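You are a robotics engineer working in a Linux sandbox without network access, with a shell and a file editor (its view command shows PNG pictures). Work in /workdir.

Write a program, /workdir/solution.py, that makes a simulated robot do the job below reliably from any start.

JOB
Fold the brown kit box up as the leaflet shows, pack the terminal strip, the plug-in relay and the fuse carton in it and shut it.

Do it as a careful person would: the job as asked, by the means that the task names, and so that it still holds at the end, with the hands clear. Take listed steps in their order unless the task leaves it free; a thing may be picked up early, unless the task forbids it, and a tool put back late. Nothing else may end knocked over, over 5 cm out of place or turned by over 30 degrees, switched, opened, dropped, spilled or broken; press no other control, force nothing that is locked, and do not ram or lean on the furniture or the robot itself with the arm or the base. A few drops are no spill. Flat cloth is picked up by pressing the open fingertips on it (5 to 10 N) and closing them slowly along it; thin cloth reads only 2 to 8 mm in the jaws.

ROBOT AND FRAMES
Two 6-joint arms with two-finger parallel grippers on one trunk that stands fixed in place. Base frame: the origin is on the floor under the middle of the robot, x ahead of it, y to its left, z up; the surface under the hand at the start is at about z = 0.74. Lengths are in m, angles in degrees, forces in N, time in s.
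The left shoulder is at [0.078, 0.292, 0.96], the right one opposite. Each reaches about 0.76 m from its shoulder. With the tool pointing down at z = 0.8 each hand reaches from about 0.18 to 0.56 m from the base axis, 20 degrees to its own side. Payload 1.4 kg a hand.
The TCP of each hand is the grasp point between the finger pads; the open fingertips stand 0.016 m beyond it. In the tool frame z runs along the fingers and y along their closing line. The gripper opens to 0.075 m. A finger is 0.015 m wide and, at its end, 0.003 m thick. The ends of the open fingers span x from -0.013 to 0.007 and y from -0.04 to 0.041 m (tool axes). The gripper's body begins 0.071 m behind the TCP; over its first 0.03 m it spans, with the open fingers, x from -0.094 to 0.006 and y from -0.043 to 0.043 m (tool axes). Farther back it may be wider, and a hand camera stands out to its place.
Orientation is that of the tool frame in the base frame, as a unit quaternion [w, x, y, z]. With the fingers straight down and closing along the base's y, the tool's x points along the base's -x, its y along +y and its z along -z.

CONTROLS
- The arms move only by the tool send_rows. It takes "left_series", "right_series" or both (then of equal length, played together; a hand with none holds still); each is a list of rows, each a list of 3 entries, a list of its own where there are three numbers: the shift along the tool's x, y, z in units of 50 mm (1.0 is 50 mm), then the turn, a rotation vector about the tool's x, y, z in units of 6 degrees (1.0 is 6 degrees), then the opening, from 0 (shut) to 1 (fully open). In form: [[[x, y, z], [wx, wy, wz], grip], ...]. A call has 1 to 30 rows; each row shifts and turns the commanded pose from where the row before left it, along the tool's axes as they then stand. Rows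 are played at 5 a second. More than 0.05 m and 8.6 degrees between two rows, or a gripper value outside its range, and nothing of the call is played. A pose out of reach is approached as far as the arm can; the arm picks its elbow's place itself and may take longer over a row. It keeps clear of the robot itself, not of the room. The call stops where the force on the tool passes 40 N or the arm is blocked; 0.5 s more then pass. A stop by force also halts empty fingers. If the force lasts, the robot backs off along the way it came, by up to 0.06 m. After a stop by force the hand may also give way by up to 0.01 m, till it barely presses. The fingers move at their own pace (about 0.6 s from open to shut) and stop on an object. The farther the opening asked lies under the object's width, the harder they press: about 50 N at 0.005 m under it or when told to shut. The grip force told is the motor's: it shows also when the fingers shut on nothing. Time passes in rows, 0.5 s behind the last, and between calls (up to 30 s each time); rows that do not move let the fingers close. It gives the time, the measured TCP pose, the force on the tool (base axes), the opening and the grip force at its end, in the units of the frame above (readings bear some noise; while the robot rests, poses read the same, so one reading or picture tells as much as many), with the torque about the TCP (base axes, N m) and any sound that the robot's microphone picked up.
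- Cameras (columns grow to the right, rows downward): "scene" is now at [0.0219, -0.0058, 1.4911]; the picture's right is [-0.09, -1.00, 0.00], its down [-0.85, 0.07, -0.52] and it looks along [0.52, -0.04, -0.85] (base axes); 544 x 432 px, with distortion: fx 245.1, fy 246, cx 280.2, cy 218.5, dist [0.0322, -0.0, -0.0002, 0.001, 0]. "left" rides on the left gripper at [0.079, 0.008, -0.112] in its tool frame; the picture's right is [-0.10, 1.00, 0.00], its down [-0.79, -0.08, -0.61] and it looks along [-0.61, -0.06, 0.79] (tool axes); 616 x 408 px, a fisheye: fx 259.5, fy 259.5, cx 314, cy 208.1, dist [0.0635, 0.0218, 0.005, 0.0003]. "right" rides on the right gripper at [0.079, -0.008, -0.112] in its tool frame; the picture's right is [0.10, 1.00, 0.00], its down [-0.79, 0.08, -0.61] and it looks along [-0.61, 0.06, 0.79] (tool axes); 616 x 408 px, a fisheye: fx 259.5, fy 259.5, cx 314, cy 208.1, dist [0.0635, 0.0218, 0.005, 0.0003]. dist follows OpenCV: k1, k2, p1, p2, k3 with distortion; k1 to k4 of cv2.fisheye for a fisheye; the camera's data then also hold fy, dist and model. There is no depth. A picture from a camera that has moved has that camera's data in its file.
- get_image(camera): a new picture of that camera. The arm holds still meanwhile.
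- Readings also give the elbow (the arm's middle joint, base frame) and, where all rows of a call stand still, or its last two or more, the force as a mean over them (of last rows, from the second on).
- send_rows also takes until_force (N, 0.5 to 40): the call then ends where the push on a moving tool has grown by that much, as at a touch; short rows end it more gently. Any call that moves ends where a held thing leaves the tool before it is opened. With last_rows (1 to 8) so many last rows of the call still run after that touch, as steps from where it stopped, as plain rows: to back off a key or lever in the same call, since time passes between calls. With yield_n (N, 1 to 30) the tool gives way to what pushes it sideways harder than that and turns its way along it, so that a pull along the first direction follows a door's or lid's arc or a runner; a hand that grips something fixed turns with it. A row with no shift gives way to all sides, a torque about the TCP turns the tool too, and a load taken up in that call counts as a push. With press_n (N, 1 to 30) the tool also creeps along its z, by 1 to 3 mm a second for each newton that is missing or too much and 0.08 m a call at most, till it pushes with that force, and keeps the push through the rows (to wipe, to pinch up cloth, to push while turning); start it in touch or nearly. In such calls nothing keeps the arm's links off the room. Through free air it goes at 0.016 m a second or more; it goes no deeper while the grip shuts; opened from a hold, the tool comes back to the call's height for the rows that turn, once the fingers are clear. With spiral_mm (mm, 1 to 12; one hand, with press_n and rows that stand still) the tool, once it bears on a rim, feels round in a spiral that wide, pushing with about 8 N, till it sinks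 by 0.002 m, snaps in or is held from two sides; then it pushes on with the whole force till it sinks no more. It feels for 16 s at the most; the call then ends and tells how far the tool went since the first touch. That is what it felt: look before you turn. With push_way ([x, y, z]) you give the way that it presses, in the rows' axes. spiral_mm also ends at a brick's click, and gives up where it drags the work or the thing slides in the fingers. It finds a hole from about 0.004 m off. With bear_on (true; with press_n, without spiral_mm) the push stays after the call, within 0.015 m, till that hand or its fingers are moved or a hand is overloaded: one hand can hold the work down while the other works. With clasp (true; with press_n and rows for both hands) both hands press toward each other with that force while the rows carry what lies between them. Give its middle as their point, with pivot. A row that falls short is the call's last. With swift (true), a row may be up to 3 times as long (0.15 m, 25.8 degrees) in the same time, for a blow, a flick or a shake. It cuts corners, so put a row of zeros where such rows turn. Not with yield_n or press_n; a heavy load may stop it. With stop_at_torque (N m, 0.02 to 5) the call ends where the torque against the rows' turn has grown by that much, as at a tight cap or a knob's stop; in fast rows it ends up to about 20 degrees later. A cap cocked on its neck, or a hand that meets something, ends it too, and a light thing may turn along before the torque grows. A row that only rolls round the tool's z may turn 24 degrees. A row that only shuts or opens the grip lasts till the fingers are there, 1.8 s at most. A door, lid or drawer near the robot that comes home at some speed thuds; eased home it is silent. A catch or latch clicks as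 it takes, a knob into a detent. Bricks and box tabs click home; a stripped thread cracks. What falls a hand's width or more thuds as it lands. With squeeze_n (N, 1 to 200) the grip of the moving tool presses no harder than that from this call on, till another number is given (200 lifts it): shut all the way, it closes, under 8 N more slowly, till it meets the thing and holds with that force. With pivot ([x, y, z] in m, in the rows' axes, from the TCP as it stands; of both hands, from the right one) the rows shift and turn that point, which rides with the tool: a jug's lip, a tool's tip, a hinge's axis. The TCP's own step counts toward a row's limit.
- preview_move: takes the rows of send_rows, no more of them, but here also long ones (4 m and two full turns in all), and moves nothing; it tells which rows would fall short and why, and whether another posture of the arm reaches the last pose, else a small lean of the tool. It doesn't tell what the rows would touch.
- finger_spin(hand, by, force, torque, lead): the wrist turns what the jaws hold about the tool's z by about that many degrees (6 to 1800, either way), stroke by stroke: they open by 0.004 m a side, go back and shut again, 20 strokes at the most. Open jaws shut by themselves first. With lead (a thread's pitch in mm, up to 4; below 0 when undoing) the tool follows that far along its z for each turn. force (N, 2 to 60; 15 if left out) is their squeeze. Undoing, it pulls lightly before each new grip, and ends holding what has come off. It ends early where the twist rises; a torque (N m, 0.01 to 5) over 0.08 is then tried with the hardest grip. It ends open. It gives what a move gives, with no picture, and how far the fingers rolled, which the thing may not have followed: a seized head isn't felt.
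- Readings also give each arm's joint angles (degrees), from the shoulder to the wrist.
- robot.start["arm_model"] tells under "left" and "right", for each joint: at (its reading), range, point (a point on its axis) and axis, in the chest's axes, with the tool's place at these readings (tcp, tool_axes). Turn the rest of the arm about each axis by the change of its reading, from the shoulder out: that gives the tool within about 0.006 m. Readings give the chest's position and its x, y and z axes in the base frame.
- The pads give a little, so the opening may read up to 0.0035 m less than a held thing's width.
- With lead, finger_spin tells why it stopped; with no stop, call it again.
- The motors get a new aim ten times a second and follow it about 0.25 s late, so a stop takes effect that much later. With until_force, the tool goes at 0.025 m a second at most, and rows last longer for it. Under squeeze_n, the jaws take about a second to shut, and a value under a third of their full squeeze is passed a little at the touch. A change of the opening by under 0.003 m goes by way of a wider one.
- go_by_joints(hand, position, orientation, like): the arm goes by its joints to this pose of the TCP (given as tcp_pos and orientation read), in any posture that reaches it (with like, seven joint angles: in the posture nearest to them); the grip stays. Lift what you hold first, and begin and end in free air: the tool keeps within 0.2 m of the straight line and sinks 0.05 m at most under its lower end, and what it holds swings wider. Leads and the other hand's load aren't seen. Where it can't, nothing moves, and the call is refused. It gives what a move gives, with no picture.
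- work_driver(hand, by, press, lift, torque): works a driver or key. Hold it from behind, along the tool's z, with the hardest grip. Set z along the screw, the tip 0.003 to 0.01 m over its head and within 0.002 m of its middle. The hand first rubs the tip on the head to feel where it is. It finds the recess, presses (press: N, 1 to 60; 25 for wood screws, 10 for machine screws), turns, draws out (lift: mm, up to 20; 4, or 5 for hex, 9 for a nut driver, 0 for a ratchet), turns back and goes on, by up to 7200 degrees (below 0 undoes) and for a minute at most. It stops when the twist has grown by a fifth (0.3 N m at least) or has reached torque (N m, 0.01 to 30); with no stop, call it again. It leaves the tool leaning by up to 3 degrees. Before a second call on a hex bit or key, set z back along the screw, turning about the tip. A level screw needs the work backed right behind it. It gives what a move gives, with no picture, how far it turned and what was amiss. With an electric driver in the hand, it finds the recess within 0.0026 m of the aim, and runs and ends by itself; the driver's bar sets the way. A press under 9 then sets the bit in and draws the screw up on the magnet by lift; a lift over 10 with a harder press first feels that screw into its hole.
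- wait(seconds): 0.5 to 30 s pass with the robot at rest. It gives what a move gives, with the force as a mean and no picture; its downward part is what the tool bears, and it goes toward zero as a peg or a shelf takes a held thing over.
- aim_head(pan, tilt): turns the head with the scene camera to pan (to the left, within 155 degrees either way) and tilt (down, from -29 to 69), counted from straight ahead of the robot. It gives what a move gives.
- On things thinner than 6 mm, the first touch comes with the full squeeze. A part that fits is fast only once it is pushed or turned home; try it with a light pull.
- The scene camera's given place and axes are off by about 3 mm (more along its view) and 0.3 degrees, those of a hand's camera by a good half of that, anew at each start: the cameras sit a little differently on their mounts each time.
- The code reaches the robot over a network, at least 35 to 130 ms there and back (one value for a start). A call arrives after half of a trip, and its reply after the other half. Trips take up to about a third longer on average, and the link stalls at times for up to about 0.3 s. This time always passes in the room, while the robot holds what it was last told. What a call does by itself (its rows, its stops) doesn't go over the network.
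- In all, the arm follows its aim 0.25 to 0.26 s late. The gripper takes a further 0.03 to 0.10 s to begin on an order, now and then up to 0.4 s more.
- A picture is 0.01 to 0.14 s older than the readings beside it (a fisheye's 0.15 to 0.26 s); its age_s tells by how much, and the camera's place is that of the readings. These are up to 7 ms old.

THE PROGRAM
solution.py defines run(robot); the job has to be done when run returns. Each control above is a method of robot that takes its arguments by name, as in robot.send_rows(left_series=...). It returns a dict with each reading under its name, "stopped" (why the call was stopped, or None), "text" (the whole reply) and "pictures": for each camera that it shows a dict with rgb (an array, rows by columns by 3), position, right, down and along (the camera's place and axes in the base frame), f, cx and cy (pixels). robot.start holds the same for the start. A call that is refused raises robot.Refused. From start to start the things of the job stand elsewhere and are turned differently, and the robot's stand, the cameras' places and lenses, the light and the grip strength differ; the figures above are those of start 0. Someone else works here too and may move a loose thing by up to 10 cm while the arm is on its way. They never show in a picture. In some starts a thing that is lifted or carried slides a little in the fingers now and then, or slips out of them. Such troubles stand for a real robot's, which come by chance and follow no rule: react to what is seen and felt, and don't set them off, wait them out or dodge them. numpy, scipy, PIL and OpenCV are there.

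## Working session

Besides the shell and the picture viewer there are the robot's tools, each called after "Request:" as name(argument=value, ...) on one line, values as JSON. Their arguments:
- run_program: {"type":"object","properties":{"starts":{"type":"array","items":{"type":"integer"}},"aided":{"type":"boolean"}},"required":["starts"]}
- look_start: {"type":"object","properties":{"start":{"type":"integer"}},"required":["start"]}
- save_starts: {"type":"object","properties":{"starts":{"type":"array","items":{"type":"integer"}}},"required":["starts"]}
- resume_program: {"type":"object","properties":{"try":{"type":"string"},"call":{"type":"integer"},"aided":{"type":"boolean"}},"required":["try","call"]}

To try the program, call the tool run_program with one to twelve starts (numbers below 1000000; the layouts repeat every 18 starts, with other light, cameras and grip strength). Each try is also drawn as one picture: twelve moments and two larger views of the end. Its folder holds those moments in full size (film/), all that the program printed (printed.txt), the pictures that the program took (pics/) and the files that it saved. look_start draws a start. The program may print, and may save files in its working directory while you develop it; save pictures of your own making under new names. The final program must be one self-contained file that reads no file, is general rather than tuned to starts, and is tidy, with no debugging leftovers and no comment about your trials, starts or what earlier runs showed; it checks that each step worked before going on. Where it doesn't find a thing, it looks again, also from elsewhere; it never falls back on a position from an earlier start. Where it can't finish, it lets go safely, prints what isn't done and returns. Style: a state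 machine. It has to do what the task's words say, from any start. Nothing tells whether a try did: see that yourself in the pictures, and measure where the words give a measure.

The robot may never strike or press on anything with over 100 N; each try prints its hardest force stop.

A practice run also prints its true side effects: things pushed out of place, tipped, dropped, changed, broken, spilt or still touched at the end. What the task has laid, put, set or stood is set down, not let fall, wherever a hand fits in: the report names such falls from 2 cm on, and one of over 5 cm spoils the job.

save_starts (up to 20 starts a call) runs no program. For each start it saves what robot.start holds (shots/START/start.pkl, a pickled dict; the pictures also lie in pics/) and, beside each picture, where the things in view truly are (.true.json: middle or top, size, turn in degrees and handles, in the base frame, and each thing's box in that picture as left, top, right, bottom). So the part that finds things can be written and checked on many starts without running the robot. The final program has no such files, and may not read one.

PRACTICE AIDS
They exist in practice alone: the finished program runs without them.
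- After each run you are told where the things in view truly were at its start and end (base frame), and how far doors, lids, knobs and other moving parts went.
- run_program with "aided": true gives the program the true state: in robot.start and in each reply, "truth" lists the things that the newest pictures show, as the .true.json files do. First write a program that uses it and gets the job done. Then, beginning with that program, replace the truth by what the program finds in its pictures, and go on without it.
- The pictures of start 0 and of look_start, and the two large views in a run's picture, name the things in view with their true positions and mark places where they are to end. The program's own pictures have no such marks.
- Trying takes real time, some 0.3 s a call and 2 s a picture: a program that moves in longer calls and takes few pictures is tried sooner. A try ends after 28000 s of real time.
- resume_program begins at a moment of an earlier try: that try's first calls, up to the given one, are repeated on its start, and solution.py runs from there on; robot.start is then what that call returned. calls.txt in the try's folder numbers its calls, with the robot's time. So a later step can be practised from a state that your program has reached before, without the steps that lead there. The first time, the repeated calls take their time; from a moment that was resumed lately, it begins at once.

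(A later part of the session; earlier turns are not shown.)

```bash
cd /workdir; python3 w/calls.py 072_start67 440 600 q | cut -c1-220 | head -150
```

```text
#441 ears<ears r [-1,269,112] off[-1,-1,1] g75/0 F[-1,-1,1] q[15,12,116,47,74,-74] dq[0.1,-0.2,0.0,-0.3,0.2,0.4] c[-0.2,-0.9,0.5,0.3,0.3,-0.3]   
#442 lift<ears l [-3,-109,96] off[-3,0,2] g0/41 F[-0,0,-1] q[8,27,107,45,62,8] dq[-0.1,0.2,-0.8,0.4,-0.2,0.2] c[-0.1,-0.9,-0.6,0.2,-0.2,0.6]   
#443 stand_b<ears l [-1,-151,114] off[-1,-1,2] g74/0 F[-3,1,0] q[16,16,111,52,76,-76] dq[-0.1,-0.4,-0.0,0.0,0.1,0.2] c[0.2,-0.9,0.4,0.2,0.4,-0.2]   
#444 prise<front l [24,-114,28] off[-0,0,-0] g74/0 F[-1,0,2] q[13,31,114,38,86,11] dq[0.1,-0.0,-0.0,0.1,0.3,0.2] c[-0.1,0.8,0.4,-0.5,0.4,0.6]   
#447 prise<front l [24,-113,9] off[0,-1,-0] g74/0 F[-1,0,0] q[14,34,115,34,86,12] dq[-0.3,0.2,-0.2,0.2,-0.2,-0.2] c[0.2,0.8,0.4,-0.5,0.4,0.6]   
#448 settle<prise l [24,-111,9] off[0,0,-0] g74/0 F[-1,-1,1] q[14,34,116,34,87,12] dq[0.0,-0.1,0.3,-0.3,0.1,0.5] c[0.3,-0.9,0.5,-0.6,0.5,0.7]   
#449 prise<front l [23,-129,2] off[-1,-2,-0] g74/0 F[-0,3,18] q[14,34,116,32,88,12] dq[0.6,-0.4,0.2,-0.2,1.8,0.8] c[-0.1,3.2,2.3,-5.9,4.9,-0.3]   
#450 prise<front l [24,-129,1] off[-0,-3,-1] g65/14 F[1,-2,21] q[15,35,115,34,88,13] dq[-0.0,0.2,-0.3,0.4,0.9,0.0] c[0.7,4.7,1.1,-6.7,2.3,1.2]   
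#451 prise<front l [24,-118,5] off[0,-3,1] g73/0 F[2,-4,21] q[31,47,94,61,119,34] dq[0.0,-0.1,0.3,0.1,0.7,0.2] c[0.7,4.7,0.4,-14.9,-5.8,4.5]   
#452 prise<front l [22,-117,61] off[-2,-1,1] g75/0 F[-0,0,-0] q[13,26,112,44,87,11] dq[-0.1,-0.2,-0.0,-0.2,0.3,-0.0] c[-0.1,-0.9,-0.6,0.2,-0.2,-0.2]   
#455 travel<visit l [-1,-141,91] off[-1,-1,1] g30/0 F[-3,1,-0] q[25,23,108,53,90,-67] dq[-0.2,-0.1,-0.2,0.2,0.0,-0.3] c[0.3,-0.9,0.5,0.2,0.5,-0.2]   
#458 prise<front l [23,-114,35] off[-1,0,-1] g75/0 F[-2,0,1] q[13,30,114,40,86,11] dq[0.0,0.4,-0.3,0.1,0.1,0.2] c[-0.1,0.7,0.5,-0.6,-0.2,0.7]   
#461 prise<front l [23,-111,9] off[-1,-0,-0] g75/0 F[-0,-0,1] q[14,34,115,34,86,12] dq[-0.2,0.3,-0.4,0.3,-0.2,-0.0] c[0.3,0.6,0.5,-0.6,-0.2,0.7]   
#462 prise<front l [23,-129,1] off[-1,-3,-0] g74/0 F[-1,4,19] q[14,34,116,33,89,13] dq[0.7,-0.3,0.1,0.1,2.2,0.9] c[-0.1,3.2,2.3,-5.9,5.7,-0.3]   
#463 prise<front l [24,-129,1] off[-0,-4,-1] g66/14 F[1,-3,23] q[15,35,115,34,88,13] dq[-0.0,0.2,-0.2,0.4,1.1,0.1] c[0.7,4.7,1.1,-6.7,2.4,1.2]   
#464 prise<front l [25,-117,5] off[1,-3,0] g74/0 F[2,-5,22] q[31,48,94,61,119,34] dq[-0.2,0.2,-0.1,0.5,0.5,0.4] c[0.7,4.7,0.4,-15.0,-5.7,4.5]   
#465 prise<front l [21,-114,61] off[-3,0,0] g75/0 F[-1,-0,-2] q[13,26,112,44,86,11] dq[-0.0,0.0,-0.2,-0.3,0.0,0.0] c[-0.1,-0.9,-0.6,0.2,-0.2,-0.2]   
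#468 travel<visit l [3,-141,92] off[3,-1,2] g24/0 F[-2,1,-0] q[25,23,109,52,90,-67] dq[0.2,-0.5,0.3,0.3,0.2,0.2] c[0.3,-0.9,0.5,0.2,0.5,-0.2]   
#471 __init_<hold_fl r [20,61,90] off[-0,1,-2] g0/40 F[-0,1,1] q[29,29,111,19,56,35] dq[-0.1,0.3,-0.1,0.1,0.1,0.1] c[0.1,0.8,0.5,-0.3,-0.2,0.2]   
#472 settle<look r [20,61,90] off[0,1,-2] g0/41 F[-1,-0,-1] q[29,29,111,19,56,36] dq[-0.0,0.2,0.0,0.1,0.1,0.2] c[0.2,-0.9,0.5,-0.3,-0.3,0.1]   
#473 settle<look r [20,60,92] off[-0,-0,-0] g0/40 F[-2,-0,-1] q[29,29,111,19,56,35] dq[0.0,-0.0,0.2,-0.3,-0.0,0.1] c[0.2,-0.9,0.5,-0.4,-0.3,-0.3]   
#476 __init_<hold_fl r [20,60,11] off[0,0,-1] g0/41 F[-0,1,1] q[30,41,114,4,56,36] dq[0.0,0.1,0.1,-0.1,0.1,0.4] c[0.2,0.6,0.5,-0.4,-0.3,0.1]   
#477 __init_<hold_fl r [22,62,0] off[2,2,-5] g0/40 F[-2,-2,14] q[30,42,115,3,57,35] dq[0.2,0.3,0.3,-0.1,1.0,-0.1] c[0.2,3.5,2.8,4.4,10.7,-2.9]   
#478 take_ed<raise_f l [14,-184,41] off[-0,0,0] g49/0 F[-2,1,-2] q[6,29,113,41,76,4] dq[0.2,-0.1,0.0,-0.0,0.2,0.1] c[-0.1,-0.9,0.5,-0.6,-0.2,0.7]   
#481 take_ed<raise_f l [15,-184,4] off[1,0,-1] g49/0 F[-1,-1,1] q[6,34,115,33,76,4] dq[0.0,0.1,0.1,-0.0,-0.0,0.3] c[-0.1,0.6,0.5,-0.6,-0.2,0.7]   
#482 take_ed<raise_f l [15,-177,0] off[1,-1,-0] g35/0 F[-1,-1,6] q[6,35,116,32,76,4] dq[0.1,-0.2,0.3,-0.2,0.2,0.0] c[0.3,1.2,0.7,-1.5,0.3,0.5]   
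#483 brace<raise_f r [21,62,0] off[1,2,-4] g0/40 F[0,0,14] q[30,42,115,3,57,35] dq[0.2,0.2,0.4,-0.3,1.0,-0.2] c[0.2,3.8,1.6,3.6,10.8,-2.5]   
#484 raise_f<front l [14,-145,49] off[-0,7,1] g4/7 F[-0,1,0] q[8,29,113,40,73,6] dq[-0.2,-0.0,0.3,-0.7,-2.5,0.0] c[0.5,-0.9,-0.7,0.1,-1.2,1.0]   stopped in row 9 (left hand): the held thing left 
#485 raise_f<front   stopped in row 2 (left hand): the held thing left 
#486 raise_f<front   stopped in row 2 (left hand): the held thing left 
#487 raise_f<front   stopped in row 2 (left hand): the held thing left 
#488 raise_f<front   stopped in row 2 (left hand): the held thing left 
#489 raise_f<front   stopped in row 2 (left hand): the held thing left 
#490 raise_f<front   stopped in row 2 (left hand): the held thing left 
#491 raise_f<front   stopped in row 2 (left hand): the held thing left 
#492 raise_f<front   stopped in row 2 (left hand): the held thing left 
#493 raise_f<front   stopped in row 2 (left hand): the held thing left 
#494 raise_f<front   stopped in row 2 (left hand): the held thing left 
#495 raise_f<front   stopped in row 2 (left hand): the held thing left 
#496 raise_f<front   stopped in row 2 (left hand): the held thing left 
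#497 raise_f<front   stopped in row 2 (left hand): the held thing left 
#498 raise_f<front   stopped in row 2 (left hand): the held thing left 
#499 raise_f<front   stopped in row 2 (left hand): the held thing left 
#500 raise_f<front   stopped in row 2 (left hand): the held thing left 
#501 raise_f<front   stopped in row 2 (left hand): the held thing left 
#502 raise_f<front   stopped in row 2 (left hand): the held thing left 
#503 raise_f<front   stopped in row 2 (left hand): the held thing left 
#504 raise_f<front   stopped in row 2 (left hand): the held thing left 
#505 raise_f<front   stopped in row 2 (left hand): the held thing left 
#506 raise_f<front   stopped in row 2 (left hand): the held thing left 
#507 raise_f<front   stopped in row 2 (left hand): the held thing left 
#508 raise_f<front   
#509 brace<raise_f r [13,58,0] off[-7,-1,-4] g0/41 F[-1,-2,13] q[30,42,114,1,58,35] dq[0.5,0.1,0.2,-2.2,2.3,0.0] c[0.4,3.9,2.7,3.1,10.6,-2.4]   
#510 raise_f<front l [15,-96,84] off[1,5,2] g2/52 F[4,-4,1] q[23,30,100,54,91,21] dq[0.2,-0.2,-0.2,0.2,-1.1,0.3] c[1.0,0.5,-1.0,-1.7,-3.0,1.6]   
#511 brace<raise_f r [13,58,1] off[-8,-2,-4] g0/41 F[-1,-1,12] q[30,42,114,1,58,35] dq[0.5,0.2,-0.3,-1.5,2.3,-0.1] c[0.6,3.8,1.4,2.5,10.1,-2.2]   
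#512 raise_f<front l [16,-62,92] off[2,6,8] g2/53 F[3,-5,4] q[35,43,79,74,107,36] dq[0.3,-1.1,-0.5,0.7,-1.4,0.2] c[1.3,0.6,-1.2,-4.0,-3.6,1.9]   
#513 wait<raise_f l [16,-59,92] off[2,9,8] g2/53 F[2,-3,5] q[36,44,79,74,107,36] dq[0.6,-0.9,-0.8,0.8,-1.4,0.4] c[1.3,0.6,-1.2,-4.0,-3.6,1.9] r [13,58,1] off[-7,-2,-4] g0/41 F[-0,-1,13] q[30,42,114,1,58,35] dq[0.5,0.3,-0
#514 brace<raise_f r [13,59,-0] off[-7,-1,-5] g0/40 F[-1,-1,15] q[30,42,115,1,58,35] dq[0.4,0.2,0.3,-2.2,2.3,0.0] c[0.4,3.9,2.7,3.1,10.6,-2.4]   
#515 raise_f<front l [14,-115,77] off[0,9,3] g2/53 F[-1,2,-1] q[13,26,110,45,75,11] dq[0.7,-0.2,-0.1,-0.3,-1.3,0.9] c[-0.1,-0.9,0.5,-0.6,-0.2,-0.2]   
#516 raise_f<front l [17,-121,74] off[3,2,-0] g40/0 F[0,0,1] q[12,26,110,45,76,11] dq[0.2,0.1,0.2,0.1,-0.5,0.1] c[-0.1,0.6,0.5,0.2,0.5,-0.2]   
#517 raise_f<front l [13,-119,115] off[-1,2,1] g40/0 F[-0,-0,-1] q[12,22,106,52,76,11] dq[0.2,-0.3,0.3,-0.8,-0.3,0.1] c[-0.1,-0.9,-0.6,0.2,0.5,-0.2]   
#518 lift<raise_f r [19,60,94] off[-1,1,-1] g0/41 F[0,-1,-1] q[30,28,111,20,56,35] dq[-0.1,0.0,-0.0,-0.0,0.3,0.0] c[-0.2,-0.9,-0.7,0.3,-0.3,0.1]   
#521 anchor<travel   
#522 anchor<travel   
#523 travel<visit l [-1,-140,125] off[-1,-0,0] g0/41 F[0,-0,-0] q[28,22,102,60,90,-63] dq[-0.1,0.1,-0.3,0.2,-0.0,0.0] c[0.3,-0.9,0.5,0.2,0.5,-0.2]   
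#526 __init_<hold_fl r [19,59,94] off[-1,-1,2] g0/41 F[-2,-2,-1] q[27,26,114,20,55,32] dq[0.1,-0.6,0.3,-0.4,0.3,0.4] c[-0.2,-0.9,0.5,0.3,-0.3,-0.3]   
#527 settle<look r [19,60,94] off[-1,0,2] g0/40 F[2,1,1] q[26,27,113,21,55,31] dq[-0.0,-0.4,0.0,0.1,0.2,-0.1] c[-0.2,0.6,-0.7,0.5,-0.5,-0.4]   
#528 settle<look r [19,60,92] off[-1,0,-0] g0/41 F[3,1,-0] q[26,27,113,21,54,31] dq[-0.1,0.1,-0.2,-0.1,0.0,-0.1] c[-0.2,0.8,-0.7,-0.4,-0.6,0.1]   
#529 settle<look r [21,59,92] off[1,-1,-0] g0/41 F[-2,0,-0] q[27,27,114,20,54,31] dq[0.1,0.0,0.1,-0.2,-0.2,0.0] c[0.2,-0.6,0.3,-0.3,-0.6,0.2]   
#530 settle<look r [21,61,93] off[1,1,1] g0/41 F[-2,-1,-2] q[26,27,114,21,54,32] dq[-0.1,-0.2,0.2,0.1,-0.1,0.1] c[-0.2,-0.7,-0.6,0.5,0.3,0.2]   
#533 __init_<hold_fl r [21,60,12] off[1,0,0] g0/40 F[0,1,0] q[26,39,117,5,55,31] dq[0.1,-0.1,-0.0,0.3,0.1,-0.3] c[-0.2,0.8,0.3,-0.2,0.3,-0.4]   
#534 __init_<hold_fl r [22,63,-0] off[2,3,-5] g0/40 F[0,-2,14] q[26,41,117,4,55,31] dq[-0.0,0.3,0.4,-0.0,0.7,-0.2] c[-0.2,3.9,2.6,3.8,11.6,-2.7]   
#535 roll_fr<front l [10,-157,55] off[-2,-0,-2] g50/0 F[-2,-2,0] q[-5,37,113,39,50,-8] dq[-0.0,0.6,-0.5,0.1,0.1,0.3] c[0.3,0.6,0.5,-0.6,-0.2,0.7]   
#536 settle<look l [12,-157,55] off[0,0,-2] g50/0 F[-1,-0,-1] q[-5,36,113,38,50,-8] dq[0.1,0.4,-0.1,-0.3,0.0,-0.1] c[0.3,-0.9,0.8,-0.6,-0.3,-0.2]   
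#537 settle<look l [13,-157,58] off[1,-0,1] g50/0 F[-2,-0,-2] q[-5,36,114,39,50,-8] dq[-0.0,-0.2,0.1,0.2,0.0,0.1] c[-0.1,-1.1,0.8,0.2,-0.3,0.6]   
#540 brace<roll_fr r [22,63,0] off[3,2,-4] g0/40 F[2,0,14] q[26,41,117,4,55,31] dq[0.2,0.3,0.4,-0.2,0.7,-0.2] c[0.2,4.0,1.6,2.9,11.1,-2.5]   
#541 roll_fr<front l [13,-129,75] off[1,1,-0] g50/0 F[-2,-2,-2] q[-0,32,115,37,50,-2] dq[0.2,-0.1,0.1,0.0,0.1,0.1] c[0.4,-1.1,0.8,-0.5,-0.7,0.7]   
#542 roll_fr<front l [13,-75,86] off[1,-0,-0] g50/0 F[-2,-2,3] q[8,29,117,31,51,10] dq[0.1,-0.3,0.4,-0.2,0.2,0.4] c[0.6,0.5,0.9,-0.9,0.3,0.7]   
#543 roll_fr<front l [12,-43,56] off[0,3,1] g43/1 F[1,0,4] q[19,32,112,31,65,19] dq[0.3,0.1,-0.1,-0.3,-0.6,0.2] c[0.5,1.7,0.0,-0.7,3.4,0.2]   
#544 roll_fr<front l [10,-45,29] off[-2,3,-7] g36/0 F[2,-1,3] q[28,38,102,42,86,26] dq[0.3,0.9,0.3,-1.9,0.1,0.3] c[0.3,2.2,0.3,-1.6,2.8,0.5]   
#545 roll_fr<front l [9,-56,20] off[-3,2,-1] g25/9 F[2,-2,4] q[32,44,93,51,97,31] dq[0.0,0.1,-0.0,-0.8,-0.1,0.5] c[0.3,1.8,-0.0,-2.2,0.9,0.9]   
#546 lock_fr<roll_fr l [9,-63,20] off[-3,6,0] g18/20 F[-1,-1,3] q[32,45,91,54,99,32] dq[0.0,0.1,-0.4,-0.5,-1.0,0.4] c[0.3,1.1,-0.3,-1.1,0.5,0.8]   
#547 lock_fr<roll_fr l [8,-70,21] off[-4,4,2] g10/25 F[-2,4,1] q[26,38,104,39,86,25] dq[0.7,-0.4,0.0,-0.9,0.9,0.6] c[-0.1,-0.4,1.1,-1.3,0.3,-0.2]   
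#548 lock_fr<roll_fr l [10,-68,17] off[-2,8,-3] g14/29 F[-0,-6,12] q[33,47,88,57,102,33] dq[-0.7,-0.4,0.7,-2.4,-3.1,-0.6] c[0.3,3.1,0.4,-6.4,-0.5,1.7]   
#549 lock_fr<roll_fr l [8,-70,18] off[-4,4,-1] g10/27 F[-1,6,0] q[27,38,104,39,87,25] dq[0.9,-0.1,0.1,-1.2,1.4,0.7] c[-0.1,-0.4,1.1,-1.3,0.3,-0.2]   
#550 lock_fr<roll_fr l [9,-68,14] off[-3,7,-5] g15/27 F[-1,-4,10] q[33,48,88,57,102,33] dq[-0.9,0.1,0.6,-2.5,-3.2,-0.6] c[0.3,3.1,0.4,-6.4,-0.5,1.7]   
#551 lock_fr<roll_fr l [9,-70,16] off[-3,4,-3] g10/26 F[-3,5,-1] q[27,39,104,39,87,25] dq[1.0,0.5,-0.3,-1.0,1.4,0.6] c[-0.1,-0.4,1.1,-1.3,0.3,-0.2]   
#552 lock_fr<roll_fr l [9,-68,12] off[-3,7,-8] g15/29 F[4,-7,8] q[33,48,88,57,101,33] dq[-0.9,0.5,0.4,-2.6,-3.3,-0.6] c[0.3,3.1,0.4,-6.4,-0.5,1.7]   
#553 lock_fr<roll_fr l [10,-67,16] off[-2,8,-3] g22/1 F[-2,4,-3] q[32,44,94,50,97,31] dq[0.3,0.1,0.2,-1.7,-1.1,0.4] c[-0.1,-1.1,0.8,-0.5,-0.3,-0.1]   
#554 lock_fr<roll_fr l [9,-53,22] off[-3,9,3] g37/1 F[-3,4,-0] q[28,39,101,43,88,27] dq[0.2,-0.2,-0.3,-0.9,-1.5,0.5] c[-0.1,-1.1,0.8,-0.5,-0.3,-0.1]   
#555 lock_fr<roll_fr l [10,-61,102] off[-2,1,2] g75/0 F[0,0,-0] q[25,29,97,57,90,24] dq[0.0,-0.6,0.3,-0.5,0.1,0.2] c[-0.1,-1.1,-0.6,0.2,0.5,-0.1]   
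#556 lift<roll_fr r [21,60,95] off[1,-0,1] g0/40 F[-0,-0,-2] q[26,26,114,21,54,32] dq[0.1,-0.3,0.4,-0.4,-0.1,0.3] c[-0.2,-0.7,-0.6,0.5,-0.5,0.2]   
#559 travel<visit l [2,-143,126] off[2,-3,1] g15/0 F[1,1,0] q[28,21,102,60,91,-64] dq[-0.0,-0.6,0.6,0.0,0.5,-0.0] c[0.3,-1.1,0.8,0.2,0.5,-0.1]   
#562 __init_<hold_fl r [18,59,95] off[-2,-1,4] g0/40 F[-0,-0,1] q[26,26,113,21,55,32] dq[-0.0,-0.4,-0.4,0.3,0.2,-0.1] c[-0.2,0.8,0.3,-0.2,0.3,0.2]   
#563 settle<look r [22,61,89] off[2,1,-2] g0/40 F[1,1,0] q[26,27,114,20,55,32] dq[-0.0,0.2,0.3,-0.0,-0.1,0.2] c[-0.2,0.9,0.5,-0.4,-0.5,0.2]   
#564 settle<look r [18,59,92] off[-2,-1,0] g0/41 F[-1,-1,-2] q[26,27,113,20,55,32] dq[-0.1,0.2,-0.4,0.0,-0.1,-0.2] c[-0.2,-0.7,-0.6,-0.4,-0.5,-0.4]   
#565 settle<look r [19,59,92] off[-1,-1,0] g0/41 F[-1,-1,0] q[26,27,113,20,55,32] dq[0.1,0.2,-0.3,-0.0,0.1,-0.1] c[0.1,-0.8,0.3,-0.4,0.2,0.1]   
#566 settle<look r [19,60,92] off[-1,-0,0] g0/40 F[-2,-0,0] q[26,27,114,20,55,32] dq[0.0,0.0,-0.1,-0.1,0.0,0.0] c[-0.1,-0.9,0.5,-0.4,0.2,0.2]   
#569 __init_<hold_fl r [22,60,11] off[2,0,-1] g0/40 F[1,-0,1] q[26,39,117,5,54,32] dq[0.1,-0.2,0.5,-0.4,0.2,0.4] c[-0.1,0.8,0.5,-0.4,-0.4,-0.3]   
#570 settle<__init_ r [23,61,9] off[3,1,-2] g0/41 F[3,1,0] q[26,39,117,5,54,31] dq[0.1,0.2,0.4,-0.3,-0.0,-0.1] c[-0.2,0.9,-0.4,0.5,-0.5,-0.5]   
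#571 settle<__init_ r [21,60,12] off[1,0,-0] g0/40 F[-0,-1,-2] q[26,39,117,5,54,31] dq[0.0,-0.1,0.2,-0.2,0.0,0.1] c[-0.2,-0.9,-0.6,0.6,-0.5,-0.4]   
#572 __init_<hold_fl r [21,64,-1] off[1,4,-5] g0/40 F[-0,-2,11] q[26,41,117,5,55,31] dq[-0.0,0.4,0.0,0.3,0.9,-0.7] c[-0.2,3.7,1.8,3.8,11.7,-3.4]   
#573 roll_fr<front l [14,-123,31] off[2,-2,-1] g64/0 F[3,-1,1] q[8,33,117,28,51,9] dq[-0.1,-0.1,0.2,0.2,0.4,-0.0] c[0.3,0.4,0.8,-0.5,0.5,0.6]   
#574 settle<look l [10,-120,33] off[-2,1,1] g64/0 F[2,0,-0] q[8,33,116,28,51,9] dq[0.1,-0.1,-0.2,-0.1,0.1,0.2] c[0.3,0.4,-0.6,-0.6,-0.3,0.6]   
#575 settle<look l [11,-121,31] off[-1,-1,-1] g64/0 F[0,-0,0] q[8,33,117,27,51,9] dq[-0.1,-0.1,0.4,-0.7,0.0,0.1] c[-0.1,0.4,0.7,-0.5,-0.4,-0.1]   
#576 settle<look l [13,-120,32] off[1,0,-0] g64/0 F[3,-0,0] q[8,33,116,28,51,9] dq[0.1,0.0,0.0,0.1,0.1,0.0] c[0.3,0.5,-0.5,0.2,-0.4,-0.2]   
#579 brace<roll_fr r [21,63,-0] off[2,2,-5] g0/40 F[-0,1,15] q[26,41,117,4,55,31] dq[0.1,0.4,0.1,0.1,0.9,-0.6] c[0.1,3.8,1.6,2.2,11.2,-2.5]   
#580 roll_fr<front l [12,-86,40] off[-0,-2,0] g42/0 F[-1,-2,1] q[12,33,116,25,51,15] dq[-0.2,-0.2,0.0,0.4,0.3,0.1] c[0.5,0.4,-0.6,-0.6,-0.7,0.7]   
#581 roll_fr<front l [11,-51,24] off[-1,-3,-12] g37/0 F[3,0,2] q[28,39,101,42,87,26] dq[0.1,1.5,0.5,-1.7,1.1,0.3] c[0.3,2.4,0.4,-1.6,2.6,0.4]   
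#582 roll_fr<front l [11,-59,16] off[-1,-1,-6] g26/1 F[2,-3,3] q[32,45,93,51,97,30] dq[-0.1,0.7,0.2,-0.9,0.2,0.1] c[0.3,1.9,0.1,-2.1,0.7,0.8]   
#583 lock_fr<roll_fr l [12,-68,16] off[-0,1,-4] g13/22 F[1,-3,2] q[32,46,91,54,100,32] dq[-0.2,0.3,0.3,-0.9,-0.3,0.4] c[0.3,1.2,-0.2,-1.1,0.3,0.7]   
#584 lock_fr<roll_fr l [10,-72,17] off[-2,2,-2] g10/28 F[-3,5,0] q[27,39,103,39,87,25] dq[0.8,0.3,-0.2,-0.6,1.5,0.8] c[-0.1,-0.4,0.8,-1.0,0.2,-0.3]   
#585 lock_fr<roll_fr l [11,-70,14] off[-1,5,-6] g15/28 F[3,-7,11] q[33,48,87,57,101,33] dq[-1.0,0.1,0.8,-2.5,-3.3,-0.7] c[0.3,3.2,0.5,-6.3,-0.7,1.6]   
#586 lock_fr<roll_fr l [10,-72,15] off[-2,2,-4] g10/26 F[-3,5,-2] q[27,39,104,39,87,25] dq[0.8,0.5,0.1,-1.2,1.5,0.7] c[-0.1,-0.4,0.8,-1.0,0.2,-0.3]   
#587 lock_fr<roll_fr l [11,-70,13] off[-1,6,-7] g15/28 F[0,-7,7] q[33,48,88,57,101,33] dq[-1.0,0.2,0.9,-2.7,-3.4,-0.8] c[0.3,3.2,0.5,-6.3,-0.7,1.6]   
#588 lock_fr<roll_fr l [10,-72,13] off[-2,2,-6] g10/28 F[-2,5,-3] q[27,39,104,38,87,25] dq[0.9,0.5,0.6,-1.8,1.8,0.8] c[-0.1,-0.4,0.8,-1.0,0.2,-0.3]   
#589 lock_fr<roll_fr l [11,-70,13] off[-1,6,-7] g15/28 F[3,-7,8] q[33,49,87,57,101,33] dq[-1.0,0.5,0.5,-2.2,-3.3,-0.7] c[0.3,3.2,0.5,-6.3,-0.7,1.6]   
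#590 lock_fr<roll_fr l [9,-68,14] off[-3,7,-6] g22/2 F[-2,3,-3] q[32,45,93,50,98,30] dq[0.3,0.6,0.0,-1.8,-0.6,0.3] c[-0.1,-1.1,0.5,-0.2,-0.4,-0.2]   
#591 lock_fr<roll_fr l [9,-48,21] off[-3,13,2] g36/2 F[-2,2,-0] q[28,40,100,42,88,27] dq[0.6,-0.4,0.1,-1.9,-1.8,0.6] c[-0.1,-1.1,0.5,-0.2,-0.4,-0.2]   
#592 lock_fr<roll_fr l [11,-61,101] off[-1,1,1] g75/0 F[0,-0,-1] q[25,29,97,58,90,24] dq[0.1,-0.4,0.3,-0.4,0.1,0.3] c[-0.1,-1.1,-0.5,0.2,0.3,-0.2]   
#593 lift<roll_fr r [20,60,97] off[0,-1,2] g0/40 F[-0,-1,-1] q[26,26,113,21,54,31] dq[0.0,-0.3,0.1,-0.1,-0.1,0.2] c[-0.2,-0.9,-0.6,0.6,-0.5,0.2]   
#596 travel<visit l [-1,-140,128] off[-1,-0,3] g15/0 F[-4,2,-0] q[28,22,101,60,90,-64] dq[0.0,-0.7,0.3,-0.3,0.2,0.3] c[0.3,-1.1,0.5,-0.2,0.3,-0.2]   
#599 __init_<hold_fl r [19,58,94] off[-1,-2,2] g0/40 F[-2,-0,1] q[26,27,113,21,54,32] dq[0.1,-0.0,-0.4,0.1,-0.2,0.1] c[-0.2,0.8,0.2,-0.2,0.2,0.2]   
#600 settle<look r [19,60,93] off[-1,-0,1] g0/40 F[-1,0,0] q[26,27,113,21,54,32] dq[0.0,-0.1,-0.1,0.1,0.2,0.1] c[-0.3,0.8,0.4,-0.2,0.3,0.1]   
```

View /workdir/w/m.png

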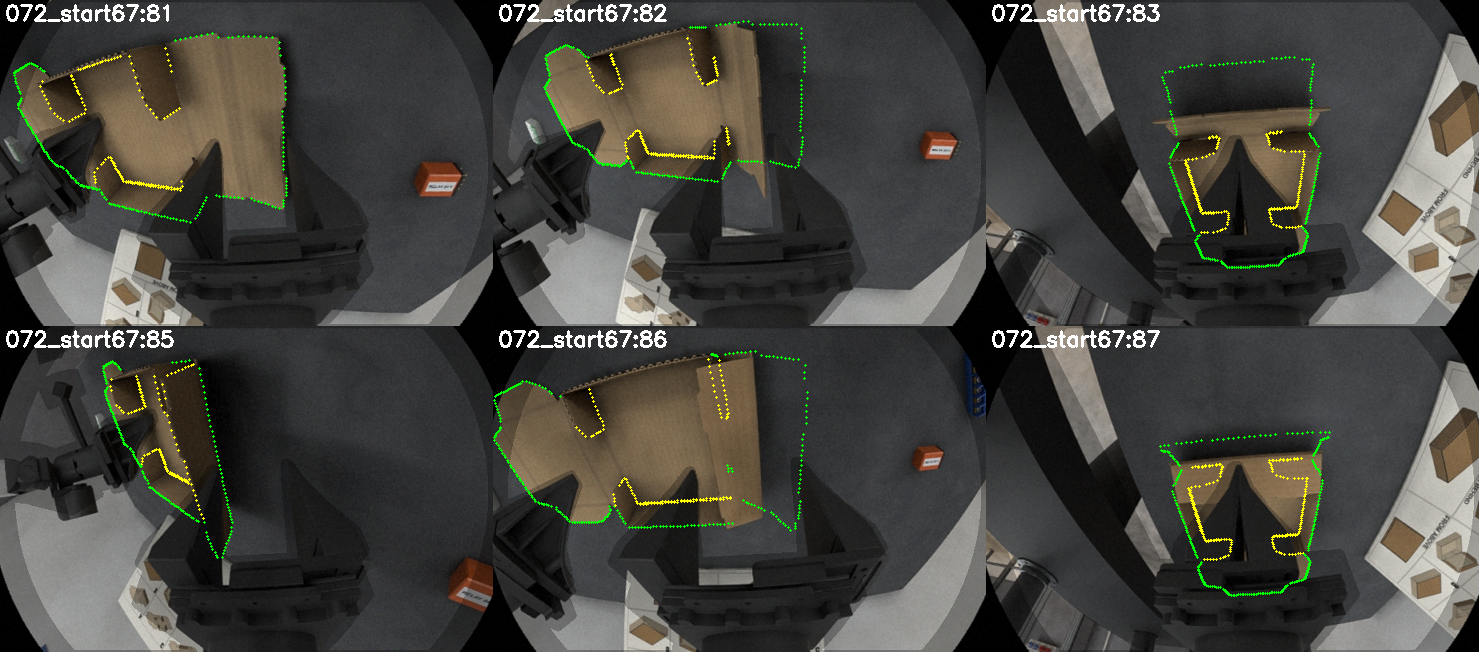

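```bash
cd /workdir; sed -n 110,240p src/close.py; for d in runs/072_*; do echo "$d $(wc -l < $d/calls.txt) $(tail -1 $d/calls.txt | cut -c1-80)"; done
```

```text
        hold = FrontHold(bench)
        bench.go(self.aft, *self.way_under(self.world.angle("back"), lid))
        self.push_upright(1)
        self.rig.wait(15)
        bench.go(self.aft, *[self.on_lid(back, lid, 32) for back in (75, 60, 45)], pace=8)
        bench.go(self.aft, *self.way_under(42, lid)[::-1])
        hold.leave()

    def back_wall(self):
        bench = self.bench
        for attempt in attempts(7, "the back wall does not come up"):
            if self.world.angle("back") > 25:
                break
            if self.pitch() < 7:
                bench.take_station(CLAMP_X)
            fresh = self.pitch() < 7 and attempt % 3 < 2
            with bench.checked(self.fore, LID_LOOKOUT, sweep("back", 0, 20, 2) if fresh else LID_RAISED):
                if fresh:
                    self.tilt_tray()
                elif self.pitch() < 38:
                    self.scoop()
                else:
                    self.heave()

    def swing_over(self, spring):
        """Push the back wall upright and the lid over, till the wings are in the box. The aft hand stays on the lid."""
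        bench, hand = self.bench, self.aft
        lid = self.world.angle("lid")
        hold = FrontHold(bench) if lid < 35 else None
        bench.go(hand, *self.way_under(self.world.angle("back"), lid))
        if not hold:
            bench.look(self.fore)
        self.push_upright(spring)
        if hold:
            hold.brace(1)
        bench.go(hand, *[self.on_lid(90, max(l, lid), 32, push * spring, forward=forward + 1 - spring)
                         for l, push, forward in ((46, 3.2, 0.5), (56, 3.8, 1))], pace=3)
        self.rig.wait(8)
        if hold:
            hold.leave()
        self.world.assume(dict(back=90.5, lid=max(49, lid + 15)), 0.5)
        bench.go(self.fore, bench.key((10, -160, 150), -20 * V, A))
        bench.gauge(self.fore, LID_LOOKOUT._replace(tip=(50, -150, 120)), sweep("lid", 10, 84, 2))
        if self.world.angle("lid") < 38:
            raise Setback("the wings do not go into the box")

    def poise(self, spring):
        """Bring the lid down until the flap hangs just over the front wall, with the aft hand farther out on it. Gives that hand's push."""
        bench, rig, fore, aft = self.bench, self.rig, self.fore, self.aft
        top = lambda lid, push=1, out=0: self.touch(10, lid_point(90, lid, 128, out), 90 + lid, -20, (0, -push))
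        lid, push = min(self.world.angle("lid"), 72), 2.4 * spring
        bench.go(fore, bench.key((10, -110, 185), -20 * V, A), top(lid, 0, 16))
        rig.settle(fore)
        bench.go(fore, *[top(angle, spring) for angle in np.linspace(lid, 75, 5)], pace=7)
        bench.go(aft, self.on_lid(90, 73, 62, out=10), pace=8)
        rig.settle(aft)
        bench.go(aft, self.on_lid(90, 72, 62, push, forward=1 - spring), pace=3)
        bench.go(fore, top(72, 0, 16), self.shove(-115, 105), self.shove(-112, 55))
        rig.settle(fore)
        self.world.expect("lid", 73, 3)
        for _ in range(3):
            bench.find_again(fore)
            if self.world.angle("lid") < 76:
                break
            push -= 0.2 * (self.world.angle("lid") - 72)
            bench.go(aft, self.on_lid(90, 72, 62, push, forward=1 - spring), rest=1)
            self.world.expect("lid", self.world.angle("lid") - 2, 3)
        return push

    def shove(self, v, z, push=0.0, lift=0.0):
        """The key for the fore hand against the flap."""
        return self.bench.key((10, v, z), -9 * V, A, force=(0, push, lift))

    def tuck(self, spring, weight):
        """The fore hand bends the flap in over the front wall, and the aft hand presses the lid down behind it."""
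        bench, fore, aft, shove = self.bench, self.fore, self.aft, self.shove
        press = lambda lid, push, forward=0: self.on_lid(90, lid, 62, push, forward=forward)
        way = np.linspace(-110, -72, 17)
        heights, pushes, shares = (np.interp(way, *table) for table in (((-101, -88, -72), (55, 58, 60)), ((-99, -72), (0, 4.2)), ((-97, -80), (0, 1))))
        bench.go_both({fore: [shove(v, z, push, push / 8) for v, z, push in zip(way, heights, pushes)],
                       aft: [press(72 - 2 * s, weight + s, 1 - spring + s * spring) for s in shares]}, pace=5, rest=1)
        if bench.lag(fore, Y + Z) < -8:
            raise Setback("the fingers slip off the flap")
        push = bench.insist(fore, lambda push: shove(-72, 60, push, 0.5), Y, 4.2, 0.2, 7, 1.5)
        bench.go_both({fore: [shove(-72, 56, push, 1.5)], aft: [press(81, 7, 1)]}, pace=1, rest=1)
        weight = bench.insist(aft, lambda push: press(83, push, 1), -Z, 7, 0.7, 22, 1.0)
        if bench.lag(aft, -Z) > 3:
            raise Setback("the flap does not go in")
        bench.go_both({fore: [shove(-73, 60), shove(-76, 90), shove(-110, 120)], aft: [press(84, min(weight, 7))]}, pace=6)

    def press_flush(self):
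        """With one finger on the front wall as a stop, the other presses the lid level with it."""
        bench, hand = self.bench, self.fore
        key = lambda z, push=0: bench.key((10, -78, z), -8 * V, A, 16, -V, -push * Z)
        bench.go(hand, key(85))
        self.rig.settle(hand)
        bench.go(hand, key(66), key(58, 3), key(51, 10), pace=3, rest=2)
        self.rig.wait(5)
        if self.rig.arms[self.aft].load[:3].any():
            off = self.on_lid(90, 88, 62)
            bench.go(self.aft, off, moved(off, -70 * off[0][:3, 2]))
        bench.go(hand, key(52), key(70), key(110), pace=8)

    def looks_shut(self):
        """Whether the box has the edges of a shut one, after a while with the hands off it."""
        bench = self.bench
        self.world.assume(LID_HOME)
        bench.stand_by()
        self.rig.wait(10)
        bench.find_again(self.fore)
        bench.visit(self.fore, LID_LOOKOUT)
        share = bench.look(self.fore)
        bench.stand_by(self.fore)
        return share > 0.7

    def shut(self):
        for _ in attempts(4, "the lid does not stay shut"):
            with self.bench.checked(self.fore, LID_LOOKOUT, LID_SHUT + LID_AJAR):
                if self.pitch() < TUCKED:
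                    spring = np.interp(self.world.angle("lid"), (25, 50), (1, 0.5))
                    self.swing_over(spring)
                    self.tuck(spring, self.poise(spring))
                self.press_flush()
                flush = self.looks_shut()
            if flush and self.pitch() > TUCKED:
                break


runs/072_start55 921 921 1626.5 s send_rows
runs/072_start56 940 940 1771.0 s send_rows
runs/072_start57 1078 1078 1975.4 s send_rows
runs/072_start58 961 961 1766.1 s send_rows
runs/072_start60 913 913 1699.6 s send_rows
runs/072_start61 952 952 1762.4 s send_rows
runs/072_start62 1030 1030 1836.9 s send_rows
runs/072_start63 264 264 400.9 s send_rows
runs/072_start65 1048 1048 1885.4 s send_rows
runs/072_start66 1019 1019 1803.0 s send_rows
runs/072_start67 1551 1551 2741.6 s send_rows
runs/072_start69 999 999 1859.7 s send_rows
```

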